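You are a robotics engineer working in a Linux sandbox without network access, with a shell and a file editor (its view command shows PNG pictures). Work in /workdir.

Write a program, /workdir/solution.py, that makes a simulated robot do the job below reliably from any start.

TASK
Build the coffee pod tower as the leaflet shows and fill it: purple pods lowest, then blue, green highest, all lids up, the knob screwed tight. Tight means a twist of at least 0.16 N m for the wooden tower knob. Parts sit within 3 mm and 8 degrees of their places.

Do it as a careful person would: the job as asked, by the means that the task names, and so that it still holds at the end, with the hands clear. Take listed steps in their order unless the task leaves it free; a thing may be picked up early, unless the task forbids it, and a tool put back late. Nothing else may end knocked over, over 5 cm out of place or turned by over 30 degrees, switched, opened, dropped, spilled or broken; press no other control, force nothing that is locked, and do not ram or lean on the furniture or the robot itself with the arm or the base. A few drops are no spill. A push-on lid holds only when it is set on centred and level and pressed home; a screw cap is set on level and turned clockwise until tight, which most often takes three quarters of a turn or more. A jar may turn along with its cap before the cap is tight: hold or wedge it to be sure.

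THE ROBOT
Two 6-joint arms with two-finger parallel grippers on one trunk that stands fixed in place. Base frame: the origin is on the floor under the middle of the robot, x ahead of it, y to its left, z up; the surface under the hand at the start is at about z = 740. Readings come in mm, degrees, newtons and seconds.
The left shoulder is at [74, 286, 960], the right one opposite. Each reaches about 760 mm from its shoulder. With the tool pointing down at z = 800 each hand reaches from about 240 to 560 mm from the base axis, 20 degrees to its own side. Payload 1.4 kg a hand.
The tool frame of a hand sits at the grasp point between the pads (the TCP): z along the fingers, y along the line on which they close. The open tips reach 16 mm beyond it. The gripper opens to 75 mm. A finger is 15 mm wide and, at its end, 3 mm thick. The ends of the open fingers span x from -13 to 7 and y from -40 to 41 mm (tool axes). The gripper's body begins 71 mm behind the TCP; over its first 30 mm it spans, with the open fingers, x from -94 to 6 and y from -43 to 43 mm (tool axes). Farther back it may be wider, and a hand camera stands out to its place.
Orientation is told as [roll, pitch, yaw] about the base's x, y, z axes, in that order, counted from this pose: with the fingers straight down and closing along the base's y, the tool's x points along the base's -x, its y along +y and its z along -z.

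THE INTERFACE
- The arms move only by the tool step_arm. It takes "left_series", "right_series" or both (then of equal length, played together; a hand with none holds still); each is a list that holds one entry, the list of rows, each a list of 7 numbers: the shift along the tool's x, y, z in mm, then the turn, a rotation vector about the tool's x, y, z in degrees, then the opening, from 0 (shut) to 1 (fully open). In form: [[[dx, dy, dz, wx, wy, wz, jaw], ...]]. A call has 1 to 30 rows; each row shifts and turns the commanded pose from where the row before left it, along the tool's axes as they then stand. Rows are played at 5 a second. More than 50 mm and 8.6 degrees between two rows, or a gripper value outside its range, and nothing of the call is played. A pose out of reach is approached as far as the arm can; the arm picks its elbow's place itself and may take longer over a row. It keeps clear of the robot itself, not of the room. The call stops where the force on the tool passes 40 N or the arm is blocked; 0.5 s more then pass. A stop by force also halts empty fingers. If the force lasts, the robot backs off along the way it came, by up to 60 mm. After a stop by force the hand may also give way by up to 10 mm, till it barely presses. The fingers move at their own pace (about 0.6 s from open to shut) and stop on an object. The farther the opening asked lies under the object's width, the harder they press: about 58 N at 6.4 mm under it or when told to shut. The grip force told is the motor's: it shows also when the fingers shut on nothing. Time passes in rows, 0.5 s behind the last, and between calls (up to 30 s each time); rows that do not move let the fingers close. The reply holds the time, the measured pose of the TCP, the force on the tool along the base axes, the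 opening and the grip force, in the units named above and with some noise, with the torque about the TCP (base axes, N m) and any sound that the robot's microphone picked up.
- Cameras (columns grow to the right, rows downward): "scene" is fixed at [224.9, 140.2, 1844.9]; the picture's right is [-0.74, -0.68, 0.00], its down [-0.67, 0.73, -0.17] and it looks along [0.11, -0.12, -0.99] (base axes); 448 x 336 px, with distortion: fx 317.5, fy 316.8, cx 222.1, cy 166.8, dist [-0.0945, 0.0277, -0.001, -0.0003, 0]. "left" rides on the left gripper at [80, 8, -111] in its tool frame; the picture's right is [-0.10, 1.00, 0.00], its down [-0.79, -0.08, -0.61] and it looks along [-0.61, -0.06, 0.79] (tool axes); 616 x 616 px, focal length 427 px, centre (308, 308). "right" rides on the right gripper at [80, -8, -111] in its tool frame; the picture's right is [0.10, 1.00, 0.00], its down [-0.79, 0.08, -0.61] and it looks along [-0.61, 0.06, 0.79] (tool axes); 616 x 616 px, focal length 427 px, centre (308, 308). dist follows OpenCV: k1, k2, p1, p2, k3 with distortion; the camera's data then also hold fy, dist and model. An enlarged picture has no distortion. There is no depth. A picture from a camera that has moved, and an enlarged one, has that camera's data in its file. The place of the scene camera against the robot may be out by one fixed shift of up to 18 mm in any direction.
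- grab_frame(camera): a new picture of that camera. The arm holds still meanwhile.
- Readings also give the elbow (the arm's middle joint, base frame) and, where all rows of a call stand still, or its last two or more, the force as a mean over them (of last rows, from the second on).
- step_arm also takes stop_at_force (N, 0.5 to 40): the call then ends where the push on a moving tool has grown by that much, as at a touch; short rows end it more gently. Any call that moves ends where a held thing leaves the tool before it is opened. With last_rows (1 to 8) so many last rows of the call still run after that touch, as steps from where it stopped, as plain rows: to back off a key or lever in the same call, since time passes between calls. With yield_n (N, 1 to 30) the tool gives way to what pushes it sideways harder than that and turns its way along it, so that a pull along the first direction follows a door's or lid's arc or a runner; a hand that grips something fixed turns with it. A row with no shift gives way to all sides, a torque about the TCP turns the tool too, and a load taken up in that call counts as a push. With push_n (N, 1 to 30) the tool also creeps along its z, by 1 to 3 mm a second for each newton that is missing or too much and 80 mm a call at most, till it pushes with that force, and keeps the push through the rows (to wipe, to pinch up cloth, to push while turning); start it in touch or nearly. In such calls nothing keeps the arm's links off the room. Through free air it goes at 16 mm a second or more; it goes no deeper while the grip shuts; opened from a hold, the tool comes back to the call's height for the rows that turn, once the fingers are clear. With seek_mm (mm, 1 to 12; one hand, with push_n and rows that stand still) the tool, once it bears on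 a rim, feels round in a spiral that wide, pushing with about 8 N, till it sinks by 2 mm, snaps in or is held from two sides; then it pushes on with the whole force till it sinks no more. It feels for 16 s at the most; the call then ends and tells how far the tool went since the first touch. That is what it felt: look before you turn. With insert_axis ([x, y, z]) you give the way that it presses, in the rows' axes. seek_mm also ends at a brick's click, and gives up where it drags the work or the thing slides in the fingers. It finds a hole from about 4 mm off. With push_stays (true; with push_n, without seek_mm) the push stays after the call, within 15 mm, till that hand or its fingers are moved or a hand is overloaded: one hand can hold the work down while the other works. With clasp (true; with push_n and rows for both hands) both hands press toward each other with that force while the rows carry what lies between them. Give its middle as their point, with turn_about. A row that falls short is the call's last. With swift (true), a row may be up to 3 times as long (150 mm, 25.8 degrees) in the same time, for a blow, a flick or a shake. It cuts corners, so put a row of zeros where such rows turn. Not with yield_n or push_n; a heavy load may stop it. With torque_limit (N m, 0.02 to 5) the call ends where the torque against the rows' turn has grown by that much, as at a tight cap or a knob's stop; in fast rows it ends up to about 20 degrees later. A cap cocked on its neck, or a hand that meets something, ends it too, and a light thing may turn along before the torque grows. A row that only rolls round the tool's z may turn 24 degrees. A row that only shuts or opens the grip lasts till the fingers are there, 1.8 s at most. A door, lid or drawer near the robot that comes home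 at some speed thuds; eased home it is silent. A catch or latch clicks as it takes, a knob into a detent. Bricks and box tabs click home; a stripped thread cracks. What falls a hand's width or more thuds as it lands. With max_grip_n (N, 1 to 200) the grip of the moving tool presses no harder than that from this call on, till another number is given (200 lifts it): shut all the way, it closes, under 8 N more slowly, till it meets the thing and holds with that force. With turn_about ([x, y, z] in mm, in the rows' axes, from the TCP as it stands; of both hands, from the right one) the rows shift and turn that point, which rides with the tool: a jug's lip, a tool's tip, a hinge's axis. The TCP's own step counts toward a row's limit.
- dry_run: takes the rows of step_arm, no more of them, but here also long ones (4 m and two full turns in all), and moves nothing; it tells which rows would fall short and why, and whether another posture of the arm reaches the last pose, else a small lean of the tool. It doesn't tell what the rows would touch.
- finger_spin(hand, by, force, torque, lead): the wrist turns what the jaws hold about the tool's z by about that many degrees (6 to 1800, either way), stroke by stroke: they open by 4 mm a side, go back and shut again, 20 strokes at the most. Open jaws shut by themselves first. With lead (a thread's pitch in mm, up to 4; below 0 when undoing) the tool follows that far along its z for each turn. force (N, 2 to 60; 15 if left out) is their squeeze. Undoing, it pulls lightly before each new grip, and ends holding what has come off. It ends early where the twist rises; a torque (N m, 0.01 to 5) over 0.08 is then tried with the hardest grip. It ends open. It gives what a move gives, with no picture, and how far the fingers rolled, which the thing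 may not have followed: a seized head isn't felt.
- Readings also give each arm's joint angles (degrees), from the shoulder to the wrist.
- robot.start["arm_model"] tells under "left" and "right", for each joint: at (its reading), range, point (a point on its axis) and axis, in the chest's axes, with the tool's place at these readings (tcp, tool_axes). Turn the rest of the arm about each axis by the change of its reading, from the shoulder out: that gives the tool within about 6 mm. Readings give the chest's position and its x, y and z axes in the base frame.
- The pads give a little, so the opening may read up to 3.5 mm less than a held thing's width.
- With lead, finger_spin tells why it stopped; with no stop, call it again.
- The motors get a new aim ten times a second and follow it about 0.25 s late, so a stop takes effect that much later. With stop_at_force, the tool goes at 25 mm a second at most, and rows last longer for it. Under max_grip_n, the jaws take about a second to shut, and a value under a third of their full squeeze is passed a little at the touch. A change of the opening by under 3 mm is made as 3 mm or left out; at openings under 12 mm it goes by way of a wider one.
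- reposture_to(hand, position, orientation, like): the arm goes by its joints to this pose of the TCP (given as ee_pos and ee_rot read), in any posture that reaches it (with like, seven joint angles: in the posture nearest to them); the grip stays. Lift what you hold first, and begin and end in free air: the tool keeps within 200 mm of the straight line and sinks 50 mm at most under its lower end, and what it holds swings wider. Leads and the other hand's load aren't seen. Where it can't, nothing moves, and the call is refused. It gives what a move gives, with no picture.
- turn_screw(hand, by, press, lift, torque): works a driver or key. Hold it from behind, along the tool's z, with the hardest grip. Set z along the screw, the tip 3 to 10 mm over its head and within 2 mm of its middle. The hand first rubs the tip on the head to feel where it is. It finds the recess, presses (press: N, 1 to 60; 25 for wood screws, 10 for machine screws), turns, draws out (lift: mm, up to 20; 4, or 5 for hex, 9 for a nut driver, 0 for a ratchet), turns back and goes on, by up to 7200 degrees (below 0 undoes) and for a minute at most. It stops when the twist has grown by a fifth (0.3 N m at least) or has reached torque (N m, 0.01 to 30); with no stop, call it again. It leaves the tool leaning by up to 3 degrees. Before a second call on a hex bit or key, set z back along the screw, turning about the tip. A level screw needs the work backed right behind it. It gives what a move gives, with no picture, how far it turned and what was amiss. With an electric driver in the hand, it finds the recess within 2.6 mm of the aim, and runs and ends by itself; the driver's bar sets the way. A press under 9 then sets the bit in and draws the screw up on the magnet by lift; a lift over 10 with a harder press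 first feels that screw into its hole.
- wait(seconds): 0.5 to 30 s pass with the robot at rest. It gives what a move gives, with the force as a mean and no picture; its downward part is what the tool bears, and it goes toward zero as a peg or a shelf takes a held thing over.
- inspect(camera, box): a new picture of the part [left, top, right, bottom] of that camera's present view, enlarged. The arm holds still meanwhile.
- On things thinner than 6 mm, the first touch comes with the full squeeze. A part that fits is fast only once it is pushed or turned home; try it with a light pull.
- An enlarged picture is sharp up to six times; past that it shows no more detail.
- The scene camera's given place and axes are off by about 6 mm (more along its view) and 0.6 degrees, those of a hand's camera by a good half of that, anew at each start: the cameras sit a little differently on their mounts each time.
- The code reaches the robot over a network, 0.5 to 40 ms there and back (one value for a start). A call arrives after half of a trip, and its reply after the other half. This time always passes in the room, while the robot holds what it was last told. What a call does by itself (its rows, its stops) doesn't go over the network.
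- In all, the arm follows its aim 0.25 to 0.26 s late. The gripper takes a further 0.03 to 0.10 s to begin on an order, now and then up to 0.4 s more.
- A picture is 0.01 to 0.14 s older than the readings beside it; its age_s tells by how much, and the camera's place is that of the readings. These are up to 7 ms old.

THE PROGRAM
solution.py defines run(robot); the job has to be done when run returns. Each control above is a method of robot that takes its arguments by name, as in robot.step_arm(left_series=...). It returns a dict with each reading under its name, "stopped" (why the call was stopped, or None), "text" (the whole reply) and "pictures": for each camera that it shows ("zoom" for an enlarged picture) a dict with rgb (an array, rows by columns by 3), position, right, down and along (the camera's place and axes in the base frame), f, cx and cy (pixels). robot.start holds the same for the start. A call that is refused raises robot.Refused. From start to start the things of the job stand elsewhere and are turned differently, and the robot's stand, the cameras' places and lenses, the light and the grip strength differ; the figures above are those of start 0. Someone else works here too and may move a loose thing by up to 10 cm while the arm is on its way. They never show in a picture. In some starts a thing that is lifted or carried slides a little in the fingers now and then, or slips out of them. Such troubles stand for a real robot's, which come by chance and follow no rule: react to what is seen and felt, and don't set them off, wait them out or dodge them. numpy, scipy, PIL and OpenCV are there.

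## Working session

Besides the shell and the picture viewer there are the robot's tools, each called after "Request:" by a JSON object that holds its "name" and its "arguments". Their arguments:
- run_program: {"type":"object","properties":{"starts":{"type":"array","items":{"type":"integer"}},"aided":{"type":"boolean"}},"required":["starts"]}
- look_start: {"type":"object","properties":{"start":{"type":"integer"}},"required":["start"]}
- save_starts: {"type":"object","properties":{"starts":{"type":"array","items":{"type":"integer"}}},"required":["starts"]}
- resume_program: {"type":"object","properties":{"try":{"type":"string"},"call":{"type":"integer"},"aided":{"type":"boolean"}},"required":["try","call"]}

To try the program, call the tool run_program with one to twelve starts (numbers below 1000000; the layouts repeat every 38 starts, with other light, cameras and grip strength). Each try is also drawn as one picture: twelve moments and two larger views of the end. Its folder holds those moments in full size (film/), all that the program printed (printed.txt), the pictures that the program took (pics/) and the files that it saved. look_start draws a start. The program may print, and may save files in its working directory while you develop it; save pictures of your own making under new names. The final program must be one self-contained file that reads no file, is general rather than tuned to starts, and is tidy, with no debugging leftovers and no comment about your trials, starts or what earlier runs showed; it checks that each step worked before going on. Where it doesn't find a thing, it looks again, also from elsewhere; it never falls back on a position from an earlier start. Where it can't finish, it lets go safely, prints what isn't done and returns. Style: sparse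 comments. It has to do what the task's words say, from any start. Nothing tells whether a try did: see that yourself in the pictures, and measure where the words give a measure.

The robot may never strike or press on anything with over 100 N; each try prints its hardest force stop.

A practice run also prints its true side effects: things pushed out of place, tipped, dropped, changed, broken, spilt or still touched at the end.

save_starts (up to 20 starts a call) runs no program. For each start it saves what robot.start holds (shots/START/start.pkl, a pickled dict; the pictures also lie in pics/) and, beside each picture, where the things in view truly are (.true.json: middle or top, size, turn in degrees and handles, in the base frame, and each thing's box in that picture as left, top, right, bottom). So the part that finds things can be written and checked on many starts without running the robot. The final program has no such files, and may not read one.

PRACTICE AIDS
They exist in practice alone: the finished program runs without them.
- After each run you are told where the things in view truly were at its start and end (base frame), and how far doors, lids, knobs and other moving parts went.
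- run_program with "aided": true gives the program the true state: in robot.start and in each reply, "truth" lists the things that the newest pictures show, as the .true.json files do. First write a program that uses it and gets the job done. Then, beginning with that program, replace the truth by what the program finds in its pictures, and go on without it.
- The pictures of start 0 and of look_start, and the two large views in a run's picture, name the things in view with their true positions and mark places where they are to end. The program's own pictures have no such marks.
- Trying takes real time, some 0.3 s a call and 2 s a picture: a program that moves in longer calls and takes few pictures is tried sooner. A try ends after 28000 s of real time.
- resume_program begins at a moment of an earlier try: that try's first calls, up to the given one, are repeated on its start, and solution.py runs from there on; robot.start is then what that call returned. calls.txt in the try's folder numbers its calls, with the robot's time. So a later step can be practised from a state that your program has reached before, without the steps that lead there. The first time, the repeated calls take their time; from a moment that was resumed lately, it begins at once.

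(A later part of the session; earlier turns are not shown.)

```bash
cd /workdir && cat src/c_plan.py; cat src/dbg.py; cat st.sh res.py
```

```text
TABLE = 740.
PLATE, MAST = (168., 872.), (0., 0., 30., 2000.)
# Outlines as (radius, height) from the bottom up.
SHAPE = {
    'pod': [(18, 0), (20.3, 22), (25.5, 45)],
    'sleeve': [(10, 0), (10, 20), (10, 40)],
    'washer': [(13, 0), (13, 8)],
    'knob': [(9, 0), (9, 5), (16.8, 13), (17.2, 23.5), (13.7, 30)],
    'tier': [(74, 0), (74, 13), (11.2, 22)],
    'foot': [(74, 0), (74, 10), (13, 16), (6, 17), (7, 200), (3, 222)],
}


class Thing:
    def __init__(self, kind, p, R=np.eye(3), colour=None):
        self.kind, self.p, self.R, self.colour = kind, np.array(p, float), R, colour
        self.height = SHAPE[kind][-1][1]
        self.radius = max(r for r, _ in SHAPE[kind])

    def __str__(self):
        return f'{self.colour} {self.kind}' if self.colour else self.kind

    def moved(self, p, R=None):
        return Thing(self.kind, p, self.R if R is None else R, self.colour)

    def seen_from(self, p, R):
        return self.moved(R.T @ (self.p - p), R.T @ self.R)

    def set_in(self, p, R):
        return self.moved(p + R @ self.p, R @ self.R)

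    def take_pose(self, other):
        self.p, self.R = other.p, other.R

    def same(self, other):
        return self.kind == other.kind and norm(self.middle() - other.middle()) < max(.7 * self.radius, 14)

    def lean(self):
        return deg(np.arccos(np.clip(self.R[2, 2], -1, 1)))

    def fallen(self):
        return self.lean() > 12 and self.kind not in ('tier', 'foot')

    def point(self, h):
        return self.p + h * self.R[:, 2]

    def middle(self):
        return self.point(self.height / 2)

    def flipped(self):
        return self.moved(self.point(self.height), self.R * [1, -1, -1])

    def laid(self, p, R):
        """The thing turned like this, with its middle over p and its lowest point level with p."""
        thing = self.moved(0 * UP, R)
        return thing.moved(p - at(thing.middle(), thing.skin()[:, 2].min()))

    def skin(self):
        rings = [r * heading(np.linspace(0, 360, int(r / 2) + 6, endpoint=False)) + h * UP for r, h in SHAPE[self.kind]]
        return self.p + np.concatenate(rings) @ self.R.T

    def solids(self):
        """Upright cylinders (x, y, radius, top) that hold the thing."""
        if self.lean() < 12:
            return [(*self.p[:2], r, self.p[2] + h) for r, h in SHAPE[self.kind][1:]]
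        middle, skin = self.middle(), self.skin()
        return [(*middle[:2], apart(skin, middle).max(), skin[:, 2].max())]


def block(*spans, step=9.):
    """Points over the faces of a box."""
    sides = [np.linspace(a, b, int((b - a) / step) + 2) for a, b in spans]
    points = np.stack(np.meshgrid(*sides, indexing='ij'), -1)
    outer = np.ones(points.shape[:3], bool)
    outer[1:-1, 1:-1, 1:-1] = False
    return points[outer]


def hand_points(opening, side):
    """Points of the fingers and of the rest of the hand, in the tool's axes."""
    fingers = []
    for z in np.linspace(16, -60, 10):
        back = np.interp(z, [-52, -38, 16], [-95, -60, -5])
        thick = np.interp(z, [-50, 16], [27, 3])
        for x in np.linspace(back, 7, int((7 - back) / 9) + 2):
            fingers += [(x, s * (opening / 2 + y), z) for s in (-1, 1) for y in (0, thick)]
    wide = max(46, opening / 2 + 28)
    body = [block((-95, 8), (-wide, wide), (-86, -64), step=11), block((-95, -16), (-28, 28), (-150, -100), step=22),
            block((8, 70), (4 * side - 8, 4 * side + 8), (-126, -118), step=11),
            block((69, 103), (8 * side - 15, 8 * side + 15), (-138, -104), step=11)]
    return np.array(fingers), np.concatenate(body)


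def gap(points, solids, radius=0.):
    """Least distance from each set of points to the cylinders."""
    points = points.astype(np.float32)
    least = np.full(points.shape[:-2], 60.)
    low, high = points.reshape(-1, 3).min(0) - 60 - radius, points.reshape(-1, 3).max(0) + 60 + radius
    for x, y, r, top in np.float32(solids):
        if top > low[2] and low[0] - r < x < high[0] + r and low[1] - r < y < high[1] + r:
            out, over = np.hypot(points[..., 0] - x, points[..., 1] - y) - r, points[..., 2] - top
            d = np.where((out > 0) & (over > 0), np.hypot(out, over), np.maximum(out, over))
            least = np.minimum(least, d.min(-1) - radius)
    return least


def over_plate(points):
    """Least distance from each set of points to the plate that carries the arms."""
    ahead, over = points[..., 0] - PLATE[0], points[..., 2] - PLATE[1]
    return np.where((ahead > 0) & (over > 0), np.hypot(ahead, over), np.maximum(ahead, over)).min(-1)


def pose(stance):
    """A stance is the TCP's x, y, z with the tool's yaw and tilt."""
    return stance[..., :3], aim(stance[..., 3], stance[..., 4])


def stances(p, point, yaw, tilt):
    """Stances that bring this point of the tool to p."""
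    yaw, tilt = np.broadcast_arrays(np.array(yaw, float), np.array(tilt, float))
    tcp = p - (aim(yaw, tilt) @ np.array(point, float)[..., None])[..., 0]
    return np.concatenate([tcp, yaw[..., None], tilt[..., None]], -1)


def lifted(stance, dz):
    return stance + np.array([0, 0, dz, 0, 0])


class Planner(Arm):
    rear = np.inf

    def __init__(self, robot, name):
        super().__init__(robot, name)
        self.shunned = []

    def stance(self):
        p, R = self.tool(self.goal)
        yaw = bearing(R[:, 1]) - 90
        return np.array([*p, wrap(yaw), deg(np.arctan2(-R[:, 2] @ heading(yaw), -R[2, 2]))])

    def polar(self, s):
        a = bearing(s[..., :3] - self.base)
        return np.stack([a, apart(s, self.base), s[..., 2], wrap(s[..., 3] - a), s[..., 4]], -1)

    def unpolar(self, c):
        c = np.asarray(c, float)
        xy = self.base[:2] + c[..., 1:2] * heading(c[..., 0])[..., :2]
        return np.concatenate([xy, np.stack([c[..., 2], c[..., 0] + c[..., 3], c[..., 4]], -1)], -1)

    def reach(self, stances):
        with np.errstate(invalid='ignore'):
            return slack(self.solve(*pose(stances)))

    def room(self, stances, solids, opening, moving=False):
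        """Clearance of the arm at each stance; on the move also of the load, and from low things that may have been moved."""
        p, R = pose(stances)
        fingers, body = hand_points(opening, self.side)
        if moving and self.load:
            fingers = np.concatenate([fingers, self.load.skin()])
        hand = np.concatenate([fingers, body])
        points = p[..., None, :] + hand @ np.swapaxes(R, -1, -2)
        _, _, joints, W = forward(self.base, np.nan_to_num(inverse(self.base, p, R)))
        elbow, knuckle, wrist = (joints[..., k, :] for k in (1, 2, 3))
        links = [wrist + W @ [x, 0, 10] for x in (0, 30, 58)] + [knuckle + t * (elbow - knuckle) for t in np.arange(0, .9, .12)]
        ground = points[..., moving | (hand[:, 2] < -30), 2].min(-1) - TABLE - (38 if moving else 14)
        leaflet = (self.rear + .6 * (points[..., 2] - TABLE) - points[..., 0]).min(-1)
        links, solids = np.stack(links, -2), [*solids, MAST]
        column = (*self.base[:2], 80, self.base[2] + 30)
        return np.min([gap(points, solids + [column]), gap(links, solids, 42.), over_plate(points), over_plate(links) - 42, ground, leaflet], 0)

    def rate(self, options, solids, opening, rise, extra=0.):
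        """Cost and index of the best of these stances from which the hand can go straight up by rise."""
        cost = np.full(len(options), np.inf)
        reach = np.minimum(self.reach(options), self.reach(lifted(options, rise)))
        good = reach > 4
        if good.any():
            room = np.min([self.room(lifted(options[good], dz), solids, opening) for dz in np.linspace(0, rise, 3)], 0)
            cost[good] = np.where(room > 3, 20 / np.clip(room, 3, 20), np.inf) + 15 / np.minimum(reach[good], 25)
            _, radius, _, twist, tilt = self.polar(options).T
            cost += extra + np.square((radius - 360) / 150) + np.square(twist / 80) + np.abs(tilt + 10) / 60
            for stance, penalty in self.shunned:
                cost[(apart(options, stance) < 15) & (np.abs(wrap(options[:, 3] - stance[3])) < 25)] += penalty
        return cost.min(), cost.argmin()

    def viewpoint(self, p, solids, twist=0., tilt=0., distance=190.):
        """A free stance from which the camera sees p, as near as may be to the wishes."""
        twists, tilts, distances = (part.ravel() for part in np.meshgrid(np.arange(-120, 121, 15), np.arange(-40, 21, 10), (170, 200, 240, 290, 350, 420)))
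        points = self.lens()[0] + distances[:, None] * [-.34, 0, .94]
        options = stances(p, points, bearing(p - self.base) + twists, tilts)
        order = np.argsort(np.abs(twists - twist) / 30 + np.abs(tilts - tilt) / 10 + np.abs(distances - distance) / 40)
        options = options[order][self.reach(options[order]) > 6]
        for k in range(0, len(options), 25):
            for stance in options[k:k + 25][self.room(options[k:k + 25], solids, self.opening(), True) > 22]:
                return stance
        raise Trouble('no place to look from')

    def length(self, a, b):
        d = a - b
        return norm(np.stack([rad(d[..., 0]) * (a[..., 1] + b[..., 1]) / 2, d[..., 1], d[..., 2], 3 * d[..., 3], 4 * d[..., 4]], -1), axis=-1)

    def between(self, a, b, step):
        return self.unpolar(a + np.linspace(0, 1, int(self.length(a, b) / step) + 2)[:, None] * (b - a))

    def route(self, start, end, solids):
        """Polar corner points of a short, clear way between two stances."""
        opening = max(self.opening(), 75 * self.jaw)
        ends = np.array([start, end])
        a, b = self.polar(ends)
        room, reach = self.room(ends, solids, opening, True), self.reach(ends)

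        def clear(stances):
            away = norm(stances[:, None, :3] - ends[:, :3], axis=-1)
            return ((self.reach(stances) > np.minimum(1.5, (reach - 1 + .03 * away).min(1)))
                    & (self.room(stances, solids, opening, True) > np.minimum(margin, (room - 1.5 + .2 * away).min(1))))

        def free(one, other):
            return all(clear(self.between(one, other, step)).all() for step in (45, 8))

        rungs = [(r, z, keep) for z in (max(a[2], b[2]) + 10, 930, 1000, 1030) for r, keep in ((900, 1), (390, 1), (290, .3))]
        ladder = [[c[0], min(c[1], r), max(c[2], z), c[3] * keep, c[4] * keep] for c in (a, b) for r, z, keep in rungs]
        rng = np.random.default_rng(0)
        t = rng.choice([0, 0, .25, .5, .75, 1, 1], (200, 1))
        vias = a + t * (b - a) + rng.uniform([-20, -200, -30, -40, -25], [20, 50, 220, 40, 10], (200, 5)) * rng.uniform(.2, 1, (200, 1))
        for margin, count, rounds in ((16, 0, 300), (16, 100, 900), (9, 200, 1500)):
            if free(a, b):
                return [a, b]
            nodes = np.unique(np.concatenate([ladder, vias[:count]]), axis=0)
            nodes = np.concatenate([[a, b], nodes[clear(self.unpolar(nodes))]])
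            cost, checked = self.length(nodes[:, None], nodes[None]) + 50, set()
            for _ in range(rounds):
                total, before = dijkstra(cost, indices=0, return_predecessors=True)
                if np.isinf(total[1]):
                    break
                way = [1]
                while way[0] != 0:
                    way.insert(0, before[way[0]])
                for i, j in sorted(zip(way, way[1:]), key=min):
                    if (i, j) not in checked and not free(nodes[i], nodes[j]):
                        cost[i, j] = cost[j, i] = np.inf
                        break
                    checked.add((i, j))
                else:
                    return nodes[way]
        self.shunned.append((end, np.inf))
        raise Trouble('there is no clear way')

    def travel(self, stance, solids, step=32.):
        way = self.route(self.stance(), stance, solids)
        path = []
        for a, b in zip(way, way[1:]):
            q = self.solve(*pose(self.between(a, b, step)[1:]))
            path += [*q, q[-1]]
        path = [np.clip(q, LOW + .01, HIGH - .01) for q in path if slack(q) > -20]
        self.lag = np.zeros(6)
        self.shunned.append((stance, 3))
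        self.play(path)
        self.shunned.pop()


import pickle, traceback, time
np.set_printoptions(precision=1, suppress=True, linewidth=200)
NAMES = {'pod tower foot': 'foot', 'black tier': 'tier', 'chrome sleeve': 'sleeve'}
class Spy:
    def __init__(s, r): s.r = r; s.start = r.start; s.Refused = r.Refused; s.n = 0; s.f = open('spy.txt', 'w'); s.truth = []; s.pic = None; s.t = 0
    def note(s, *a):
        s.f.write('## ' + ' '.join(map(str, a)) + '\n'); s.f.flush()
    def __getattr__(s, name):
        def call(**k):
            o = getattr(s.r, name)(**k); s.n += 1; h = 'right' if 'right_series' in k or k.get('hand') == 'right' else 'left'
            rows = k.get(h + '_series', [[]])[0]
            if name == 'grab_frame': s.truth = o.get('truth', []); s.pic = o['pictures'][k['camera']]
            t = f"{s.n} {name} {h[0]} rows {len(rows)} {np.sum(rows,0)[:6] if rows else ''} jaw {rows[-1][6] if rows else 0:.2f} { {a:b for a,b in k.items() if 'series' not in a} or '' }"
            if h + '_ee_pos' in o and name != 'grab_frame':
                s.t = o['time']; a = JOB[0].arms[h == 'right'] if JOB else None
                t += f" t {o['time']} F {o[h+'_force']} T {o[h+'_ft_torque'][2]} open {o[h+'_opening']} {o[h+'_gripper_force']} "
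                if a:
                    keep = a.reply; a.reply = o; p, R = a.tool(); a.reply = keep; t += f"p {p} "
                t += str([l for l in o['text'].split('\n') if not l.startswith(('left_', 'right_', 'left joints allow', 'right joints allow', 'chest', 'time', 'stops so'))] or '')
            s.f.write(t + '\n'); s.f.flush(); return o
        return call
JOB, LOG = [], []
def tup(t): return (t.kind, t.p.copy(), t.R.copy(), t.colour)
def show(x):
    if isinstance(x, Thing): return f'<{x} {x.p} lean {x.lean():.1f} yaw {bearing(x.R[:,0]):.1f}>'
    if isinstance(x, Plan): return f'plan({x.cost:.1f} {x.arm and x.arm.name} {show(x.thing)} {x.arm and x.arm.polar(x.stance)} {x.grasp and x.grasp[:5]})'
    if isinstance(x, Arm): return x.name
    if isinstance(x, View): return 'view'
    if isinstance(x, (list, tuple)): return '(' + ', '.join(show(y) for y in x[:6]) + ')'
    if isinstance(x, np.ndarray) and x.shape == (3, 3): return 'R'
    if isinstance(x, (float, np.floating)): return f'{x:.2f}'
    return str(x)
def trace(cls, name, enter=True):
    f = getattr(cls, name)
    def g(self, *a, **k):
        spy = JOB[0].robot
        if enter: spy.note('>', name, show(a))
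        try: r = f(self, *a, **k)
        except Exception as e: spy.note('!', name, repr(e)); raise
        if r is not None: spy.note('<', name, show(r))
        return r
    setattr(cls, name, g)
for n in ('take', 'put', 'confirm', 'search', 'carry_foot', 'feel_post', 'add', 'tighten', 'exact', 'lower', 'relay', 'sight', 'enter', 'locate', 'gauge', 'square', 'hunt', 'examine', 'lay', 'stand_up', 'perch', 'stroke'): trace(Job, n)
trace(Job, 'align', False); trace(Arm, 'sink'); trace(Arm, 'slide'); trace(View, 'post', False)
_look = Job.look
def look(self, arm, *a):
    v = _look(self, arm, *a); spy = self.robot; k = len(LOG)
    LOG.append(dict(n=spy.n, arm=arm.name, q=v.q, opening=v.opening, x=arm.x.copy(), fitted=arm.fitted, mount=arm.mount, base=arm.base, f=spy.pic['f'], truth=spy.truth,
                    things=[tup(t) for t in v.things], tower=len(self.tower), held=bool(arm.load), fits=[]))
    v.log = LOG[-1]; cv2.imwrite(f'v{k:03d}.png', spy.pic['rgb'][..., ::-1]); spy.note('view', k, arm.polar(arm.stance())); return v
Job.look = look
_follow = View.follow
def follow(self, thing, *a, **k):
    r = _follow(self, thing, *a, **k)
    if a[0] is TUMBLED or a[0][0] == 1.5: return r
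    if r[1] > 0 and hasattr(self, 'log') and self.log is LOG[-1]:
        self.log['fits'].append((tup(thing), tup(r[0]), r[1], r[2]))
        if JOB[0].site is not None and (norm(thing.point(thing.height / 2) - self.arm.tool(self.q)[0]) < 75 or thing.p[2] > TABLE + 10 or thing.kind == 'foot' or r[1] > .5 > r[2]):
            JOB[0].robot.note('   follow', show(r[0]), 'moved', r[0].p - thing.p, f'seen {r[1]:.2f} share {r[2]:.2f}')
    return r
View.follow = follow
_tumbled = View.tumbled
def tumbled(self, model, ground):
    r = _tumbled(self, model, ground); JOB[0].robot.note('   tumbled', [(g.middle(), round(g.lean()), round(float(s), 2)) for g, s in r[:4]]); return r
View.tumbled = tumbled
_work = Job.work
def work(self):
    try: _work(self)
    except Trouble: raise
    except Exception: print(traceback.format_exc()[-900:]); raise
Job.work = work
_step = Job.step
def step(self):
    state = dict(n=self.robot.n, step=len(self.tower), loose=[tup(t) for t in self.loose], tower=[tup(t) for t in self.tower], site=self.site, ground={k: v for k, v in self.ground.__dict__.items() if k != 'points'}, rear=Planner.rear,
                 out=[a.name for a in self.out], arms=[{k: v for k, v in a.__dict__.items() if k not in ('robot', 'reply', 'load')} for a in self.arms], loads=[a.load and tup(a.load) for a in self.arms],
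                 doubt=self.doubt, unseen=[tup(t) for t in self.unseen])
    STATES.append(pickle.loads(pickle.dumps(state))); self.robot.note('STATE', len(STATES) - 1, 'tower', state['step'], 'call', self.robot.n, 't', self.robot.t, 'cpu', round(time.process_time()))
    try: return _step(self)
    except Exception as e:
        print(f'[state {len(STATES) - 1} tower {len(self.tower)} call {self.robot.n} view {len(LOG)}]', end=' '); TROUBLES.append(1)
        if not isinstance(e, Trouble): print(traceback.format_exc()[-900:])
        if len(TROUBLES) > CAP: print(e); raise RuntimeError('debug cap')
        raise
TROUBLES, CAP = [], 10
Job.step = step
STATES = []
_run = run
_init = Job.__init__
def init(self, robot):
    _init(self, robot); JOB[:] = [self]
Job.__init__ = init
def run(robot):
    spy = Spy(robot); TROUBLES.clear(); LOG.clear(); STATES.clear(); JOB.clear()
    try: _run(spy)
    except Exception: print(traceback.format_exc()[-900:])
    finally:
        pickle.dump((LOG, STATES), open('log.pkl', 'wb')); print('calls', spy.n, 'views', len(LOG), 'time', spy.t, 'cpu', round(time.process_time()), 'tower', len(JOB[0].tower))

def restore(self, robot, state):
    JOB[:] = [self]; self.robot = robot; self.arms = []
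    for d in state['arms']:
        a = Planner.__new__(Planner); a.__dict__.update(d); a.robot, a.reply, a.load = robot, robot.start, None; self.arms.append(a)
    self.left, self.right = self.arms
    self.loose, self.tower, self.ghosts, self.patience = [Thing(*t) for t in state['loose']], [Thing(*t) for t in state['tower']], [], PATIENCE
    self.site, Planner.rear, self.tries, self.rng = state['site'], state['rear'], 0, np.random.default_rng(0)
    self.ground = Ground.__new__(Ground); self.ground.__dict__.update(state['ground']); self.out = [a for a in self.arms if a.name in state['out']]
    g = self.ground; n = np.int32((AREA[1] - AREA[0]) / 4)[::-1]
    g.points = at(AREA[0], TABLE + 2) + 4 * np.stack([*np.indices(n)[::-1], np.zeros(n)], -1)
    robot.n = state['n']
    self.doubt, self.tight, self.unseen = state.get('doubt', False), False, [Thing(*t) for t in state.get('unseen', [])]
    for a, l in zip(self.arms, state.get('loads', [None, None])): a.load = l and Thing(*l)
def resume(self): self.build()
#!/bin/bash
# st.sh RUN from to : spy lines between two states
f=$(ls -d runs/$1*|head -1)/spy.txt
awk -v a=$2 -v b=${3:-$2} '/^## STATE/{k=$3} k!="" && k>=a && k<=b' $f | sed -e 's/step_arm//' -e 's/  */ /g' | cut -c1-${W:-190}
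"""python res.py RUN STATE [extra files]: builds solution.py that resumes from this state."""
import pickle,sys,glob,base64,subprocess,zlib,os
run=glob.glob(f'/workdir/runs/{sys.argv[1]}*')[0]
st=pickle.load(open(run+'/states.pkl','rb'))[int(sys.argv[2])] if os.path.exists(run+'/states.pkl') else pickle.load(open(run+'/log.pkl','rb'))[1][int(sys.argv[2])]
st['ground']={k:v for k,v in st['ground'].items() if k!='points'}
if os.environ.get('NEWCAL'):
    X=pickle.load(open('view/cal.pkl','rb'))[0]
    for a in st['arms']: a['x']=X[a['name']]
open('src/state.py','w').write(f"import base64, zlib\nSTATE = pickle.loads(zlib.decompress(base64.b64decode({base64.b64encode(zlib.compress(pickle.dumps(st)))!r})))\nJob.__init__ = lambda self, robot: restore(self, robot, STATE)\nJob.work = resume\n")
subprocess.run(['./mk.sh','src/dbg.py','src/state.py',*sys.argv[3:]]); print(os.path.basename(run),'call',st['n'],st['step'])
```

```bash
cd /workdir && for s in 7 9 10 11 12 13; do echo "== $s"; cat runs/032_start$s/printed.txt | cut -c1-200; done; ./st.sh 032_start7 11 | awk '/> slide/{f=1} f' | head -60
```

```text
== 7
[state 11 tower 6 call 445 view 66] Trying again: the sleeve sticks on the post
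[state 15 tower 6 call 511 view 73] Trying again: the sleeve sticks on the post
[state 22 tower 7 call 783 view 87] Trying again: the tier sticks on the post
[state 36 tower 12 call 1130 view 116] Trying again: the sleeve sticks on the post
[state 61 tower 21 call 2046 view 189] Trying again: the knob does not go down and get tight
calls 2099 views 194 time 2255.0 cpu 195 tower 21
== 9
[state 14 tower 6 call 571 view 75] Trying again: the sleeve sticks on the post
[state 32 tower 12 call 1009 view 116] Trying again: the sleeve sticks on the post
[state 36 tower 12 call 1081 view 123] Trying again: the sleeve sticks on the post
[state 40 tower 12 call 1155 view 130] Trying again: the sleeve sticks on the post
[state 44 tower 12 call 1225 view 137] Trying again: the sleeve sticks on the post
calls 2036 views 208 time 2288.7 cpu 212 tower 21
== 10
[state 1 tower 0 call 183 view 42] Trying again: stopped in row 5 (left hand): the arm was blocked; the commanded pose is now the measured one
[state 15 tower 6 call 609 view 78] Trying again: the sleeve sticks on the post
[state 34 tower 12 call 1110 view 122] Trying again: the sleeve sticks on the post
[state 51 tower 18 call 1494 view 154] Trying again: there is no way to move a part that has to go
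[state 52 tower 18 call 1494 view 154] Trying again: there is no way to move a part that has to go
[state 53 tower 18 call 1494 view 154] Trying again: there is no way to move a part that has to go
[state 54 tower 18 call 1494 view 154] Trying again: there is no way to move a part that has to go
[state 55 tower 18 call 1494 view 154] Trying again: there is no way to move a part that has to go
[state 56 tower 18 call 1494 view 154] Trying again: there is no way to move a part that has to go
[state 57 tower 18 call 1494 view 154] Trying again: there is no way to move a part that has to go
[state 58 tower 18 call 1494 view 154] there is no way to move a part that has to go
    ~~~~~~~~~~^^^^^^^^^^^^^^^^^^^^^^^^^^^^^^^^^^^^^^^^^^^^^^^^^^^^^^^^^^^^^^^^^^^^^^
  File "solution.py", line 2067, in g
    try: r = f(self, *a, **k)
             ~^^^^^^^^^^^^^^^
  File "solution.py", line 1524, in relay
    raise Trouble('there is no way to move a part that has to go')
<run_path>.Trouble: there is no way to move a part that has to go

During handling of the above exception, another exception occurred:

Traceback (most recent call last):
  File "solution.py", line 2097, in work
    try: _work(self)
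         ~~~~~^^^^^^
  File "solution.py", line 1999, in work
    self.build()
    ~~~~~~~~~~^^
  File "solution.py", line 1992, in build
    self.step()
    ~~~~~~~~~^^
  File "solution.py", line 2111, in step
    if len(TROUBLES) > CAP: print(e); raise RuntimeError('debug cap')
                                      ^^^^^^^^^^^^^^^^^^^^^^^^^^^^^^^
RuntimeError: debug cap

Not finished (debug cap). Still to do: sleeve, washer, knob, tightening the knob
calls 1495 views 154 time 1663.3 cpu 209 tower 18
== 11
[state 42 tower 18 call 1263 view 140] Trying again: the sleeve sticks on the post
calls 1765 views 181 time 1999.3 cpu 181 tower 21
== 12
[state 4 tower 1 call 287 view 54] Trying again: the post is not where it was
[state 5 tower 1 call 287 view 54] Trying again: the tier cannot be laid down
[state 6 tower 1 call 287 view 54] Trying again: the tier cannot be laid down
[state 7 tower 1 call 287 view 54] Trying again: the tier cannot be laid down
[state 8 tower 1 call 287 view 54] Trying again: the tier cannot be laid down
[state 9 tower 1 call 287 view 54] Trying again: the tier cannot be laid down
[state 10 tower 1 call 287 view 54] Trying again: the tier cannot be laid down
[state 11 tower 1 call 287 view 54] Trying again: the tier cannot be laid down
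[state 12 tower 1 call 287 view 54] Trying again: the tier cannot be laid down
[state 13 tower 1 call 287 view 54] Trying again: the tier cannot be laid down
[state 14 tower 1 call 287 view 54] the tier cannot be laid down
             ~~~~~^^^^^^
  File "solution.py", line 1969, in step
    self.lay(loaded[0])
    ~~~~~~~~^^^^^^^^^^^
  File "solution.py", line 2067, in g
    try: r = f(self, *a, **k)
             ~^^^^^^^^^^^^^^^
  File "solution.py", line 1712, in lay
    raise Trouble(f'the {arm.load} cannot be laid down')
<run_path>.Trouble: the tier cannot be laid down

During handling of the above exception, another exception occurred:

Traceback (most recent call last):
  File "solution.py", line 2097, in work
    try: _work(self)
         ~~~~~^^^^^^
  File "solution.py", line 1999, in work
    self.build()
    ~~~~~~~~~~^^
  File "solution.py", line 1992, in build
    self.step()
    ~~~~~~~~~^^
  File "solution.py", line 2111, in step
    if len(TROUBLES) > CAP: print(e); raise RuntimeError('debug cap')
                                      ^^^^^^^^^^^^^^^^^^^^^^^^^^^^^^^
RuntimeError: debug cap

Not finished (debug cap). Still to do: tier, purple pod, purple pod, purple pod, purple pod, sleeve, tier, blue pod, blue pod, blue pod, blue pod, sleeve, tier, green pod, green pod, green pod, green 
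calls 295 views 54 time 414.7 cpu 97 tower 1
== 13
[state 1 tower 0 call 178 view 42] Trying again: stopped in row 5 (left hand): the arm was blocked; the commanded pose is now the measured one
[state 43 tower 18 call 1328 view 142] Trying again: the sleeve sticks on the post
calls 1831 views 183 time 2154.7 cpu 186 tower 21
## > slide (901.20, 6)
438 l rows 1 [ 2.8 0.1 5.3 0. -0. -0. ] jaw 0.00 t 572.7 F [-0.1, 0.0, -0.2] T -0.01 open 19.2 16.9 p [419.4 143.7 984. ] 
439 l rows 1 [ 2.9 0. 5.3 -0. 0. 0. ] jaw 0.00 t 573.5 F [3.8, -1.2, 0.1] T -0.06 open 19.2 16.8 p [419. 143.3 978. ] 
440 l rows 1 [-0.3 0.1 1.9 -0. -0. 0. ] jaw 0.00 t 574.2 F [0.5, -0.2, 0.2] T -0.01 open 19.2 16.4 p [420.1 144. 977.7] 
441 l rows 1 [ 2.7 -0.1 5.4 0. 0.1 0. ] jaw 0.00 t 574.9 F [-2.3, 0.5, -0.7] T 0.03 open 19.2 16.5 p [421. 143.5 974.4] 
442 l rows 1 [ 1.3 -0. 2.1 -0. 0.1 0. ] jaw 0.00 t 575.6 F [-1.8, 0.5, 3.2] T 0.0 open 19.2 16.6 p [421.3 143.9 974.1] 
443 l rows 1 [ 1.3 -0.2 2.1 -0. 0.1 0.1] jaw 0.00 t 576.3 F [-0.7, 0.8, 3.3] T -0.03 open 19.2 16.6 p [421.3 143. 973.8] 
444 l rows 1 [-2.8 0. -5.4 -0. 0. 0. ] jaw 0.00 t 577.0 F [-1.2, 0.0, -0.2] T 0.01 open 19.2 16.1 p [421. 142.9 974.2] 
## < slide 72.60
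## ! lower Trouble('the sleeve sticks on the post')
445 l rows 3 [-23.4 0.4 -44.8 -0. 0. 0. ] jaw 0.00 t 578.2 F [-1.6, 1.1, -2.3] T -0.01 open 19.2 16.3 p [ 419.4 143.6 1022.1] 
## ! put Trouble('the sleeve sticks on the post')
## ! add Trouble('the sleeve sticks on the post')
```

```bash
cd /workdir && for e in "7 15" "7 36" "9 14" "9 32" "9 36" "10 15" "10 34" "11 42" "13 43" "7 22"; do set -- $e; echo "=== start $1 state $2"; ./st.sh 032_start$1 $2 | awk '/> slide/{f=1} f' | grep -v '^## !' | cut -c1-150 | head -24; done
```

```text
=== start 7 state 15
## > slide (898.98, 6)
504 l rows 1 [ 3. -0.2 5.2 -0. -0. 0. ] jaw 0.00 t 634.4 F [4.4, -1.7, 1.0] T 0.05 open 19.2 16.2 p [420.7 143.9 979.1] 
505 l rows 1 [-0.1 0.6 1.8 -0. -0. 0. ] jaw 0.00 t 635.1 F [1.1, -0.7, 0.4] T 0.01 open 19.2 16.2 p [420.7 144.4 977.8] 
506 l rows 1 [ 2.7 -0.1 5.4 0. 0. 0. ] jaw 0.00 t 635.8 F [0.0, -0.5, 0.7] T 0.04 open 19.2 16.4 p [422. 144.1 972.9] 
507 l rows 1 [ 3. -0.4 5.2 0.1 0.1 -0. ] jaw 0.00 t 636.5 F [0.1, 0.0, 2.3] T -0.04 open 19.2 16.4 p [421.7 143.4 971.6] 
508 l rows 1 [ 1.3 -0.1 2.1 0.1 0.1 -0. ] jaw 0.00 t 637.2 F [-1.0, 0.2, 4.1] T 0.0 open 19.2 16.0 p [421.9 143.2 971.4] 
509 l rows 1 [ 1. -0.2 1.2 0. 0. -0. ] jaw 0.00 t 638.0 F [0.4, 0.4, 5.5] T 0.0 open 19.2 16.8 p [422.8 143.3 971. ] 
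510 l rows 1 [-3.1 0. -5.5 0. 0. -0. ] jaw 0.00 t 638.7 F [-1.1, -0.3, -0.1] T -0.01 open 19.2 15.8 p [422.4 142.5 971.1] 
## < slide 72.03
511 l rows 2 [-24.1 0.1 -42.3 -0. 0. 0. ] jaw 0.00 t 639.6 F [-3.4, 0.8, -2.5] T 0.02 open 19.2 16.3 p [ 419.6 144.2 1017.1] 
=== start 7 state 36
## > slide (901.98, 6)
1123 l rows 1 [ 3.7 -0. 4.7 -0. 0. -0. ] jaw 0.00 t 1194.9 F [3.3, -0.9, 1.7] T -0.03 open 19.2 16.0 p [418.8 143.5 984.4] 
1124 l rows 1 [ 3.8 0.1 4.7 -0. 0.1 -0. ] jaw 0.00 t 1195.6 F [-0.5, 0.6, -1.2] T -0.04 open 19.2 16.7 p [419.2 144. 978.5] 
1125 l rows 1 [ 3.8 -0.1 4.6 0.1 -0. 0.1] jaw 0.00 t 1196.3 F [1.2, 0.4, 1.8] T -0.01 open 19.2 16.6 p [420. 143.4 975.2] 
1126 l rows 1 [ 4.1 -0. 4.5 0.1 0.1 0.1] jaw 0.00 t 1197.1 F [-2.9, 1.3, 0.1] T -0.01 open 19.2 16.7 p [422. 143.5 974. ] 
1127 l rows 1 [ 2.3 -0.3 1.4 0. 0.4 0. ] jaw 0.00 t 1197.8 F [0.4, 0.6, 3.6] T -0.01 open 19.2 16.2 p [423.5 142.4 973.1] 
1128 l rows 1 [-4.1 0. -5.1 -0. 0. 0. ] jaw 0.00 t 1198.5 F [-1.8, 0.2, -1.8] T -0.04 open 19.2 16.4 p [422.1 142.4 972.8] 
## < slide 71.15
1129 l rows 3 [-32.2 0.2 -40.2 -0. 0. 0. ] jaw 0.00 t 1199.6 F [0.3, 0.3, -2.0] T 0.01 open 19.2 16.6 p [ 416.9 145.3 1017.5] 
1130 l rows 1 [-2.1 -0.4 -0.4 0.1 -0.2 0.1] jaw 0.00 t 1200.3 F [-0.6, 0.9, -1.1] T -0.03 open 19.2 16.7 p [ 418.6 144.6 1023.3] 
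=== start 9 state 14
## > slide (896.73, 6)
551 l rows 1 [ 4.3 -0.2 4.2 0. 0. -0. ] jaw 0.00 t 659.0 F [-0.7, 0.7, -0.3] T 0.01 open 19.3 15.8 p [413. 141.5 976.6] 
552 l rows 1 [ 4.2 0. 4.3 -0. 0. -0. ] jaw 0.00 t 659.7 F [-0.4, -0.2, 0.1] T 0.03 open 19.3 15.5 p [412. 142.4 970.6] 
553 l rows 1 [ 4. -0.1 4.5 -0. -0. -0. ] jaw 0.00 t 660.5 F [-0.1, 0.6, -0.1] T -0.03 open 19.3 15.1 p [413. 141. 966.] 
554 l rows 1 [ 4.3 0.2 4.2 -0. 0.1 -0. ] jaw 0.00 t 661.2 F [0.4, -0.6, 0.3] T 0.01 open 19.3 15.5 p [413.5 141.3 959.8] 
555 l rows 1 [ 4.3 0. 4.2 -0. 0.1 -0. ] jaw 0.00 t 661.9 F [-1.6, 0.0, 0.3] T -0.04 open 19.3 15.1 p [413.7 141.9 955.7] 
556 l rows 1 [ 4.3 -0.2 4.2 -0. 0.1 -0. ] jaw 0.00 t 662.6 F [-1.3, 0.2, 2.3] T 0.02 open 19.3 15.4 p [413.8 141.4 953.8] 
557 l rows 1 [ 1.9 0. 1.6 -0. 0.1 -0. ] jaw 0.00 t 663.3 F [-0.8, 0.0, 3.2] T 0.0 open 19.3 15.1 p [414.1 141.1 952.2] 
558 l rows 1 [ 2. 0.1 1.6 -0. 0.2 -0. ] jaw 0.00 t 664.0 F [-3.9, 0.6, 2.2] T 0.04 open 19.3 16.0 p [414.2 141.1 949.7] 
559 l rows 1 [ 1.9 -0.2 0.3 -0. 0. 0. ] jaw 0.00 t 664.8 F [-0.2, -0.2, 3.2] T -0.01 open 19.3 15.6 p [414. 140.1 949. ] 
560 l rows 1 [ 2.3 0.3 1.2 -0.1 0.2 -0. ] jaw 0.00 t 665.5 F [-0.7, 0.4, 1.9] T -0.06 open 19.3 15.4 p [413.8 140.2 947.2] 
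561 l rows 1 [ 2.2 0.3 1.3 -0. 0.2 0. ] jaw 0.00 t 666.2 F [-2.5, 0.6, 4.4] T -0.03 open 19.3 15.4 p [414.1 140. 945.2] 
562 l rows 1 [ 1.7 -0.1 0.5 -0. 0. 0. ] jaw 0.00 t 666.9 F [-1.0, 0.0, 1.7] T -0.01 open 19.3 15.4 p [414.1 140.1 944.7] 
563 l rows 1 [ 2.5 0.3 1.1 -0.1 0.4 0. ] jaw 0.00 t 667.6 F [1.4, -0.7, 1.9] T 0.0 open 19.3 15.8 p [414.6 140.5 940. ] 
564 l rows 1 [ 2.6 0.1 1. -0.1 0.2 0. ] jaw 0.00 t 668.3 F [2.0, -1.7, 3.7] T 0.04 open 19.3 16.0 p [414.8 141.1 939.1] 
565 l rows 1 [ 2.5 -0.1 1. -0. 0.3 0.1] jaw 0.00 t 669.0 F [0.7, -1.1, 2.2] T -0.02 open 19.3 15.8 p [414.6 140.5 938.3] 
566 l rows 1 [ 2.5 0.1 1. -0. 0.3 0. ] jaw 0.00 t 669.8 F [-0.4, -0.4, 2.8] T 0.02 open 19.3 15.9 p [414.5 140.2 937.9] 
567 l rows 1 [-4.5 0.2 -5.2 -0. 0. 0. ] jaw 0.00 t 670.5 F [3.7, -0.8, -1.5] T -0.03 open 19.3 15.5 p [414.1 140.2 938.3] 
## < slide 41.19
568 l rows 4 [-56.7 1.9 -65.3 -0. 0. 0. ] jaw 0.00 t 671.8 F [-2.4, 1.8, -2.4] T -0.05 open 19.3 15.4 p [ 401.8 146.2 1012.7] 
569 l rows 1 [-5. -0.5 2.7 0.1 -1.4 -0.2] jaw 0.00 t 672.6 F [3.2, -1.6, 1.2] T 0.03 open 19.3 15.3 p [ 406.4 144.8 1016.7] 
570 l rows 1 [-1.5 -0.6 2.5 0.1 -0.6 0. ] jaw 0.00 t 673.3 F [1.8, -0.3, 1.3] T -0.06 open 19.3 15.4 p [ 408. 143.2 1017.2] 
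571 l rows 1 [-0.4 -0. 2. 0. -0.4 -0. ] jaw 0.00 t 674.0 F [-2.7, 0.6, -1.0] T 0.03 open 19.3 15.2 p [ 411.3 143.7 1016.9] 
=== start 9 state 32
## > slide (903.45, 6)
985 r rows 1 [ 4.2 0.1 4.3 -0. -0.1 -0. ] jaw 0.00 t 1091.8 F [1.5, 2.5, 0.6] T -0.01 open 19.2 14.4 p [417.1 136.2 985.8] 
986 r rows 1 [ 4.3 0.3 4.3 -0. -0. -0. ] jaw 0.00 t 1092.5 F [1.2, 1.8, 1.4] T -0.01 open 19.2 14.2 p [417.8 136.4 978.9] 
987 r rows 1 [ 4.4 0.4 4.1 -0. -0.1 -0. ] jaw 0.00 t 1093.2 F [1.2, 1.7, 1.9] T 0.01 open 19.2 14.2 p [416.5 136.3 972.6] 
988 r rows 1 [ 4.2 0.2 4.3 -0. -0. -0. ] jaw 0.00 t 1093.9 F [1.8, 2.2, -0.4] T -0.01 open 19.2 14.7 p [417.4 135.9 965.8] 
989 r rows 1 [ 4.2 0.4 4.2 -0. -0. -0. ] jaw 0.00 t 1094.6 F [0.6, 0.9, -0.5] T 0.04 open 19.2 14.5 p [417.4 136. 959.6] 
990 r rows 1 [ 4.3 0.4 4.2 -0. -0. -0. ] jaw 0.00 t 1095.3 F [2.0, 1.1, -0.6] T 0.01 open 19.2 14.4 p [417.5 135.7 953.7] 
991 r rows 1 [ 4.2 0.5 4.2 -0. -0. -0. ] jaw 0.00 t 1096.0 F [-2.0, -3.9, -2.1] T 0.07 open 19.2 14.3 p [416.3 136.5 947.3] 
992 r rows 1 [ 2. -0.2 0.2 0. 0. -0. ] jaw 0.00 t 1096.8 F [1.1, 1.6, -0.3] T 0.0 open 19.2 14.3 p [417.3 135.6 947.6] 
993 r rows 1 [ 4.4 0.4 4.1 0. 0.1 -0. ] jaw 0.00 t 1097.5 F [-1.9, -1.7, -1.6] T 0.01 open 19.2 14.6 p [416.4 135.9 942.7] 
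994 r rows 1 [ 4.3 0.1 4.2 -0. 0.1 0. ] jaw 0.00 t 1098.2 F [1.8, 4.1, 1.3] T -0.03 open 19.2 14.2 p [417.9 134.6 937.9] 
995 r rows 1 [ 0.2 0.5 1.8 -0. -0. 0. ] jaw 0.00 t 1098.9 F [-1.4, -2.0, -2.0] T 0.01 open 19.2 14.2 p [416.8 135.8 935.8] 
996 r rows 1 [ 4.1 0.4 4.4 -0. 0.2 0. ] jaw 0.00 t 1099.6 F [-1.7, -0.7, 0.0] T -0.01 open 19.2 14.2 p [417.8 135.4 934.8] 
997 r rows 1 [ 1.6 0.4 1.9 -0. 0.2 -0. ] jaw 0.00 t 1100.3 F [0.4, -0.1, -1.5] T 0.02 open 19.2 14.3 p [417.6 135.9 933.5] 
998 r rows 1 [ 1.7 0.3 1.9 -0. 0.2 -0. ] jaw 0.00 t 1101.1 F [1.1, 1.4, 0.8] T 0.0 open 19.2 14.3 p [417.2 135.7 930.8] 
999 r rows 1 [ 1.6 0.2 2. -0. 0.2 -0. ] jaw 0.00 t 1101.8 F [2.6, 3.5, 1.6] T 0.02 open 19.2 14.6 p [417.1 136.6 928.9] 
1000 r rows 1 [ 0.2 0.2 1.9 -0. -0. 0. ] jaw 0.00 t 1102.5 F [-0.5, -0.7, -0.5] T 0.01 open 19.2 14.4 p [417.9 136.2 925.2] 
1001 r rows 1 [ 1.5 0.3 2. 0. -0.1 0. ] jaw 0.00 t 1103.2 F [-1.6, -0.5, 0.2] T 0.0 open 19.2 15.0 p [417.6 136.4 924. ] 
1002 r rows 1 [ 1.5 0.2 2. 0. -0.1 0. ] jaw 0.00 t 1103.9 F [-0.9, -1.0, 0.5] T -0.06 open 19.2 14.5 p [417.7 136.3 923.7] 
1003 r rows 1 [ 1.5 0.2 2. 0. -0.1 0. ] jaw 0.00 t 1104.7 F [1.2, 3.3, 1.7] T -0.04 open 19.2 14.4 p [418.7 135.8 918.7] 
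1004 r rows 1 [ 0.2 0.6 1.8 -0. -0. 0. ] jaw 0.00 t 1105.4 F [-2.6, -1.6, -0.4] T -0.02 open 19.2 14.3 p [417.8 136.3 918. ] 
1005 r rows 1 [ 1.3 0.4 2.2 0. -0. 0. ] jaw 0.00 t 1106.1 F [-0.2, -0.7, 1.7] T 0.0 open 19.2 13.9 p [417. 137.1 917.9] 
1006 r rows 1 [ 1.3 0. 2.2 0.1 -0. 0. ] jaw 0.00 t 1106.8 F [-1.7, -1.0, 0.9] T 0.02 open 19.2 14.0 p [418.2 136.4 917.7] 
1007 r rows 1 [-4.5 -0.5 -4.6 0. 0. -0. ] jaw 0.00 t 1107.5 F [-2.6, -2.8, -0.5] T -0.02 open 19.2 14.5 p [418.2 136.2 918.1] 
=== start 9 state 36
## > slide (902.00, 6)
1074 r rows 1 [ 0.2 0.2 1.9 -0. 0. 0. ] jaw 0.00 t 1185.0 F [0.5, 0.1, -0.5] T 0.0 open 19.2 15.0 p [417.5 136.9 987.8] 
1075 r rows 1 [ 4.1 0.3 4.4 0. 0. -0. ] jaw 0.00 t 1185.7 F [-0.1, 0.0, 0.6] T -0.03 open 19.2 15.9 p [418.3 137.6 981.2] 
1076 r rows 1 [ 4.3 0.4 4.1 0. 0. -0. ] jaw 0.00 t 1186.4 F [0.7, 0.5, 0.2] T -0.01 open 19.2 15.2 p [417.4 137.2 976.2] 
1077 r rows 1 [4.1 0.2 4.3 0. 0. 0. ] jaw 0.00 t 1187.1 F [1.6, 2.9, 3.5] T 0.03 open 19.2 15.7 p [418.1 138.3 975.5] 
1078 r rows 1 [ 1.9 -0. 1.7 -0. 0.1 0. ] jaw 0.00 t 1187.8 F [1.1, 1.3, 2.4] T 0.02 open 19.2 15.2 p [417.6 138.2 975.5] 
1079 r rows 1 [-4.4 -0.4 -4.5 0. -0. -0. ] jaw 0.00 t 1188.5 F [-0.9, -1.6, -0.7] T -0.02 open 19.2 15.1 p [417.5 137.6 977.4] 
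## < slide 73.53
1080 r rows 2 [-33.8 -3.1 -33.9 0. -0. -0. ] jaw 0.00 t 1189.5 F [-3.5, -4.7, -3.2] T -0.03 open 19.2 15.5 p [ 418.6 137.1 1028.2] 
1081 r rows 1 [ 3.1 0.6 3. 0. 0.7 -0. ] jaw 0.00 t 1190.3 F [-5.0, -5.1, -4.1] T 0.0 open 19.2 15.4 p [ 418.5 136.3 1020.5] 
=== start 10 state 15
## > slide (900.32, 6)
603 l rows 1 [ 2. -0.5 5.5 -0. 0. -0. ] jaw 0.00 t 738.2 F [1.6, -1.0, 0.1] T -0.03 open 19.4 16.7 p [427.8 144.3 981.5] 
604 l rows 1 [ 2. -0.4 5.6 -0. 0. -0. ] jaw 0.00 t 738.9 F [1.7, 0.0, -0.2] T 0.03 open 19.4 17.2 p [428.5 143.8 976.9] 
605 l rows 1 [ 2.3 -0.3 5.5 -0. 0.1 -0. ] jaw 0.00 t 739.7 F [0.2, -0.7, 3.7] T 0.01 open 19.4 17.4 p [428.2 144. 976.5] 
606 l rows 1 [ 1. -0.3 2.3 -0. 0.3 -0. ] jaw 0.00 t 740.4 F [-1.0, -1.5, 1.3] T -0.01 open 19.4 16.9 p [427.9 143.7 975.8] 
607 l rows 1 [-2.1 0.2 -5.9 -0. 0. 0. ] jaw 0.00 t 741.2 F [0.8, -0.6, 0.4] T -0.03 open 19.4 16.7 p [427.4 143.5 976.3] 
## < slide 75.52
608 l rows 2 [-15.7 1.3 -44.8 -0. -0. 0. ] jaw 0.00 t 742.1 F [1.0, 0.2, -1.1] T -0.05 open 19.4 16.7 p [ 427.9 142.7 1022.6] 
609 l rows 1 [ 1.1 0.4 1.8 -0.1 0.2 -0.1] jaw 0.00 t 742.9 F [-0.5, 0.7, 0.8] T 0.03 open 19.4 17.0 p [ 428.4 143.9 1021.4] 
=== start 10 state 34
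## > slide (899.77, 6)
1096 l rows 1 [ 2.2 -0.5 5.5 0. -0. -0. ] jaw 0.00 t 1246.2 F [1.8, -0.8, 0.9] T -0.02 open 19.2 17.2 p [424.5 144.9 975.9] 
1097 l rows 1 [ 1.9 -0.2 5.7 0. -0.1 -0. ] jaw 0.00 t 1246.9 F [2.9, -2.2, 1.4] T 0.07 open 19.2 16.7 p [425.4 145.5 970.6] 
1098 l rows 1 [-0.6 -0.4 1.8 0. -0. -0. ] jaw 0.00 t 1247.7 F [-0.2, 0.7, 0.1] T 0.0 open 19.2 17.0 p [425.1 144.5 970.2] 
1099 l rows 1 [ 1.8 -0.3 5.7 -0. -0. -0. ] jaw 0.00 t 1248.4 F [0.6, -1.2, 1.5] T -0.03 open 19.2 17.1 p [424.9 144.1 965.6] 
1100 l rows 1 [ 1.8 -0.2 5.7 -0. -0.1 -0. ] jaw 0.00 t 1249.2 F [1.4, 0.1, 0.6] T 0.0 open 19.2 17.2 p [424.9 143.8 960.5] 
1101 l rows 1 [ 1.8 -0.1 5.7 -0. -0. -0. ] jaw 0.00 t 1249.9 F [0.0, -0.3, 0.1] T 0.01 open 19.2 16.9 p [425.1 144.8 954.9] 
1102 l rows 1 [ 1.8 -0.4 5.7 -0. -0. -0. ] jaw 0.00 t 1250.7 F [-0.6, 1.3, 0.5] T -0.02 open 19.2 17.2 p [424.5 144.4 949.6] 
1103 l rows 1 [ 1.7 -0.2 5.7 -0. -0.1 -0. ] jaw 0.00 t 1251.4 F [-0.2, 1.1, 0.5] T 0.01 open 19.2 17.1 p [424.7 144.5 945.1] 
1104 l rows 1 [ 1.7 -0.3 5.7 -0. -0.1 -0. ] jaw 0.00 t 1252.2 F [3.5, -0.8, 1.8] T -0.07 open 19.2 17.2 p [424.1 143.8 941.7] 
1105 l rows 1 [-0.6 0.1 1.8 -0. -0. 0. ] jaw 0.00 t 1252.9 F [-1.6, 0.6, 0.7] T 0.01 open 19.2 16.9 p [424.6 145.4 939. ] 
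1106 l rows 1 [ 1.3 -0.5 5.9 -0. 0.1 0. ] jaw 0.00 t 1253.7 F [-3.1, 1.2, 2.9] T -0.04 open 19.2 17.6 p [424.4 144.4 937.3] 
1107 l rows 1 [ 0.1 -0.1 2.6 -0. 0. -0. ] jaw 0.00 t 1254.4 F [-2.5, 1.8, 3.0] T 0.0 open 19.2 16.7 p [424.9 145. 936.5] 
1108 l rows 1 [ 0.2 -0.3 2.6 -0. 0. 0. ] jaw 0.00 t 1255.2 F [-2.2, 1.4, 3.9] T 0.02 open 19.2 17.0 p [424.4 144.4 935.8] 
1109 l rows 1 [-2.1 0.2 -5.9 -0. 0. 0. ] jaw 0.00 t 1255.9 F [-3.4, 1.0, 0.3] T 0.0 open 19.2 17.4 p [424.4 144.8 935.6] 
## < slide 36.01
1110 l rows 4 [-30.7 2.3 -86.2 -0. -0. 0. ] jaw 0.00 t 1257.3 F [-4.3, 2.3, -4.1] T -0.05 open 19.2 16.7 p [ 428. 141.9 1020.3] 
=== start 11 state 42
## > slide (935.52, 6)
1258 l rows 1 [ 2.1 0.1 5.6 -0. -0. -0. ] jaw 0.00 t 1385.7 F [2.4, -1.5, 1.4] T 0.01 open 19.4 10.2 p [409.4 103.4 979.1] 
1259 l rows 1 [1.9 0.1 5.7 0. 0. 0. ] jaw 0.00 t 1386.4 F [1.4, -1.0, 3.2] T 0.0 open 19.4 9.2 p [410.2 103. 976.5] 
1260 l rows 1 [0.9 0.1 2.3 0. 0. 0. ] jaw 0.00 t 1387.2 F [0.4, 0.7, 3.1] T 0.0 open 19.4 9.2 p [409.7 103.5 976.4] 
1261 l rows 1 [0.8 0. 2.4 0. 0.2 0. ] jaw 0.00 t 1387.9 F [1.0, 0.2, 2.7] T -0.02 open 19.4 9.4 p [409.7 103.6 976.3] 
1262 l rows 1 [-2.2 -0.1 -5.8 -0. -0. 0. ] jaw 0.00 t 1388.6 F [-1.8, 1.5, -1.2] T -0.02 open 19.4 9.6 p [408.1 104.3 976.4] 
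## < slide 40.73
1263 l rows 2 [-14.9 -0.7 -40.2 -0. 0. 0. ] jaw 0.00 t 1389.5 F [-3.4, 1.7, -2.8] T -0.01 open 19.4 9.8 p [ 409.4 103.2 1019.5] 
=== start 13 state 43
## > slide (938.02, 6)
1319 r rows 1 [ 3.7 0.1 4.7 -0.1 0. 0. ] jaw 0.00 t 1491.0 F [2.9, 0.9, 0.8] T 0.02 open 19.2 16.5 p [401.4 118.4 988.7] 
1320 r rows 1 [ 1.8 0.4 1.7 -0.1 0.1 -0. ] jaw 0.00 t 1491.8 F [4.5, 4.1, 1.9] T -0.01 open 19.2 16.8 p [401.2 117.1 983.9] 
1321 r rows 1 [ 0. -0.4 1.9 -0. -0. 0. ] jaw 0.00 t 1492.6 F [-0.4, -0.7, -0.2] T 0.0 open 19.2 15.9 p [400.1 118. 982.6] 
1322 r rows 1 [ 3.4 0. 4.9 -0.1 0. 0. ] jaw 0.00 t 1493.3 F [0.3, 0.0, -0.2] T 0.01 open 19.2 16.0 p [401.3 118.8 979.2] 
1323 r rows 1 [ 3.7 0.2 4.7 -0.1 0.1 0. ] jaw 0.00 t 1494.1 F [-2.7, -3.6, 0.4] T -0.03 open 19.2 16.7 p [402.3 118.6 976.8] 
1324 r rows 1 [ 1.8 0.1 0.5 -0. 0. 0. ] jaw 0.00 t 1494.8 F [-0.8, 1.2, 2.2] T -0.01 open 19.2 16.6 p [400.8 119.5 977. ] 
1325 r rows 1 [ 1.9 0. 1.6 -0.1 0.3 -0. ] jaw 0.00 t 1495.6 F [-4.6, -2.4, 0.1] T 0.01 open 19.2 16.4 p [400. 119.6 976.2] 
1326 r rows 1 [-4. 0. -5.4 -0. 0. 0. ] jaw 0.00 t 1496.3 F [-1.1, -1.1, -1.5] T 0.02 open 19.2 16.3 p [399.5 118.7 974.8] 
## < slide 38.21
1327 r rows 3 [-30.7 0.2 -41.7 -0. -0. 0. ] jaw 0.00 t 1497.5 F [-2.6, -2.7, -2.2] T 0.03 open 19.2 16.9 p [ 398.4 117.9 1028.6] 
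1328 r rows 1 [ 2.5 -0.7 3.6 -0.1 0.1 -0. ] jaw 0.00 t 1498.2 F [-2.0, -1.2, -0.9] T 0.0 open 19.2 16.4 p [ 399.2 116.8 1021.3] 
=== start 7 state 22
## > slide (838.72, 15)
778 l rows 2 [10.2 0. 11.3 -0. 0.1 -0. ] jaw 0.00 t 861.0 F [-2.0, 1.3, 2.9] T -0.01 open 44.3 55.4 p [387.4 182.6 938. ] 
779 l rows 2 [10.2 -0.1 11.4 -0.1 0.1 -0. ] jaw 0.00 t 861.9 F [-4.9, 3.5, 12.6] T 0.13 open 44.3 55.2 p [387.1 181.5 935.3] 
780 l rows 1 [-6.9 -0.2 -8.3 0. 0. -0. ] jaw 0.00 t 862.6 F [-1.8, -0.1, 1.9] T 0.22 open 44.3 55.0 p [386.3 181. 936.3] 
## < slide 96.58
781 l rows 4 [-53.1 -1.4 -63.4 0. 0. -0. ] jaw 0.00 t 863.9 F [-1.9, 0.8, -3.3] T 0.01 open 44.3 54.6 p [ 378.9 183. 1003.1] 
782 l rows 1 [-2.5 2.8 0.5 -0.5 -0.6 0.6] jaw 0.00 t 864.6 F [3.5, 0.1, 0.2] T -0.01 open 44.3 55.0 p [ 381.2 185. 1005.1] 
783 l rows 1 [-1.8 1.2 1.4 -0.2 -0.5 0.2] jaw 0.00 t 865.4 F [0.5, -0.2, -0.2] T -0.03 open 44.3 55.0 p [ 384.5 183.2 1006.9] 
```

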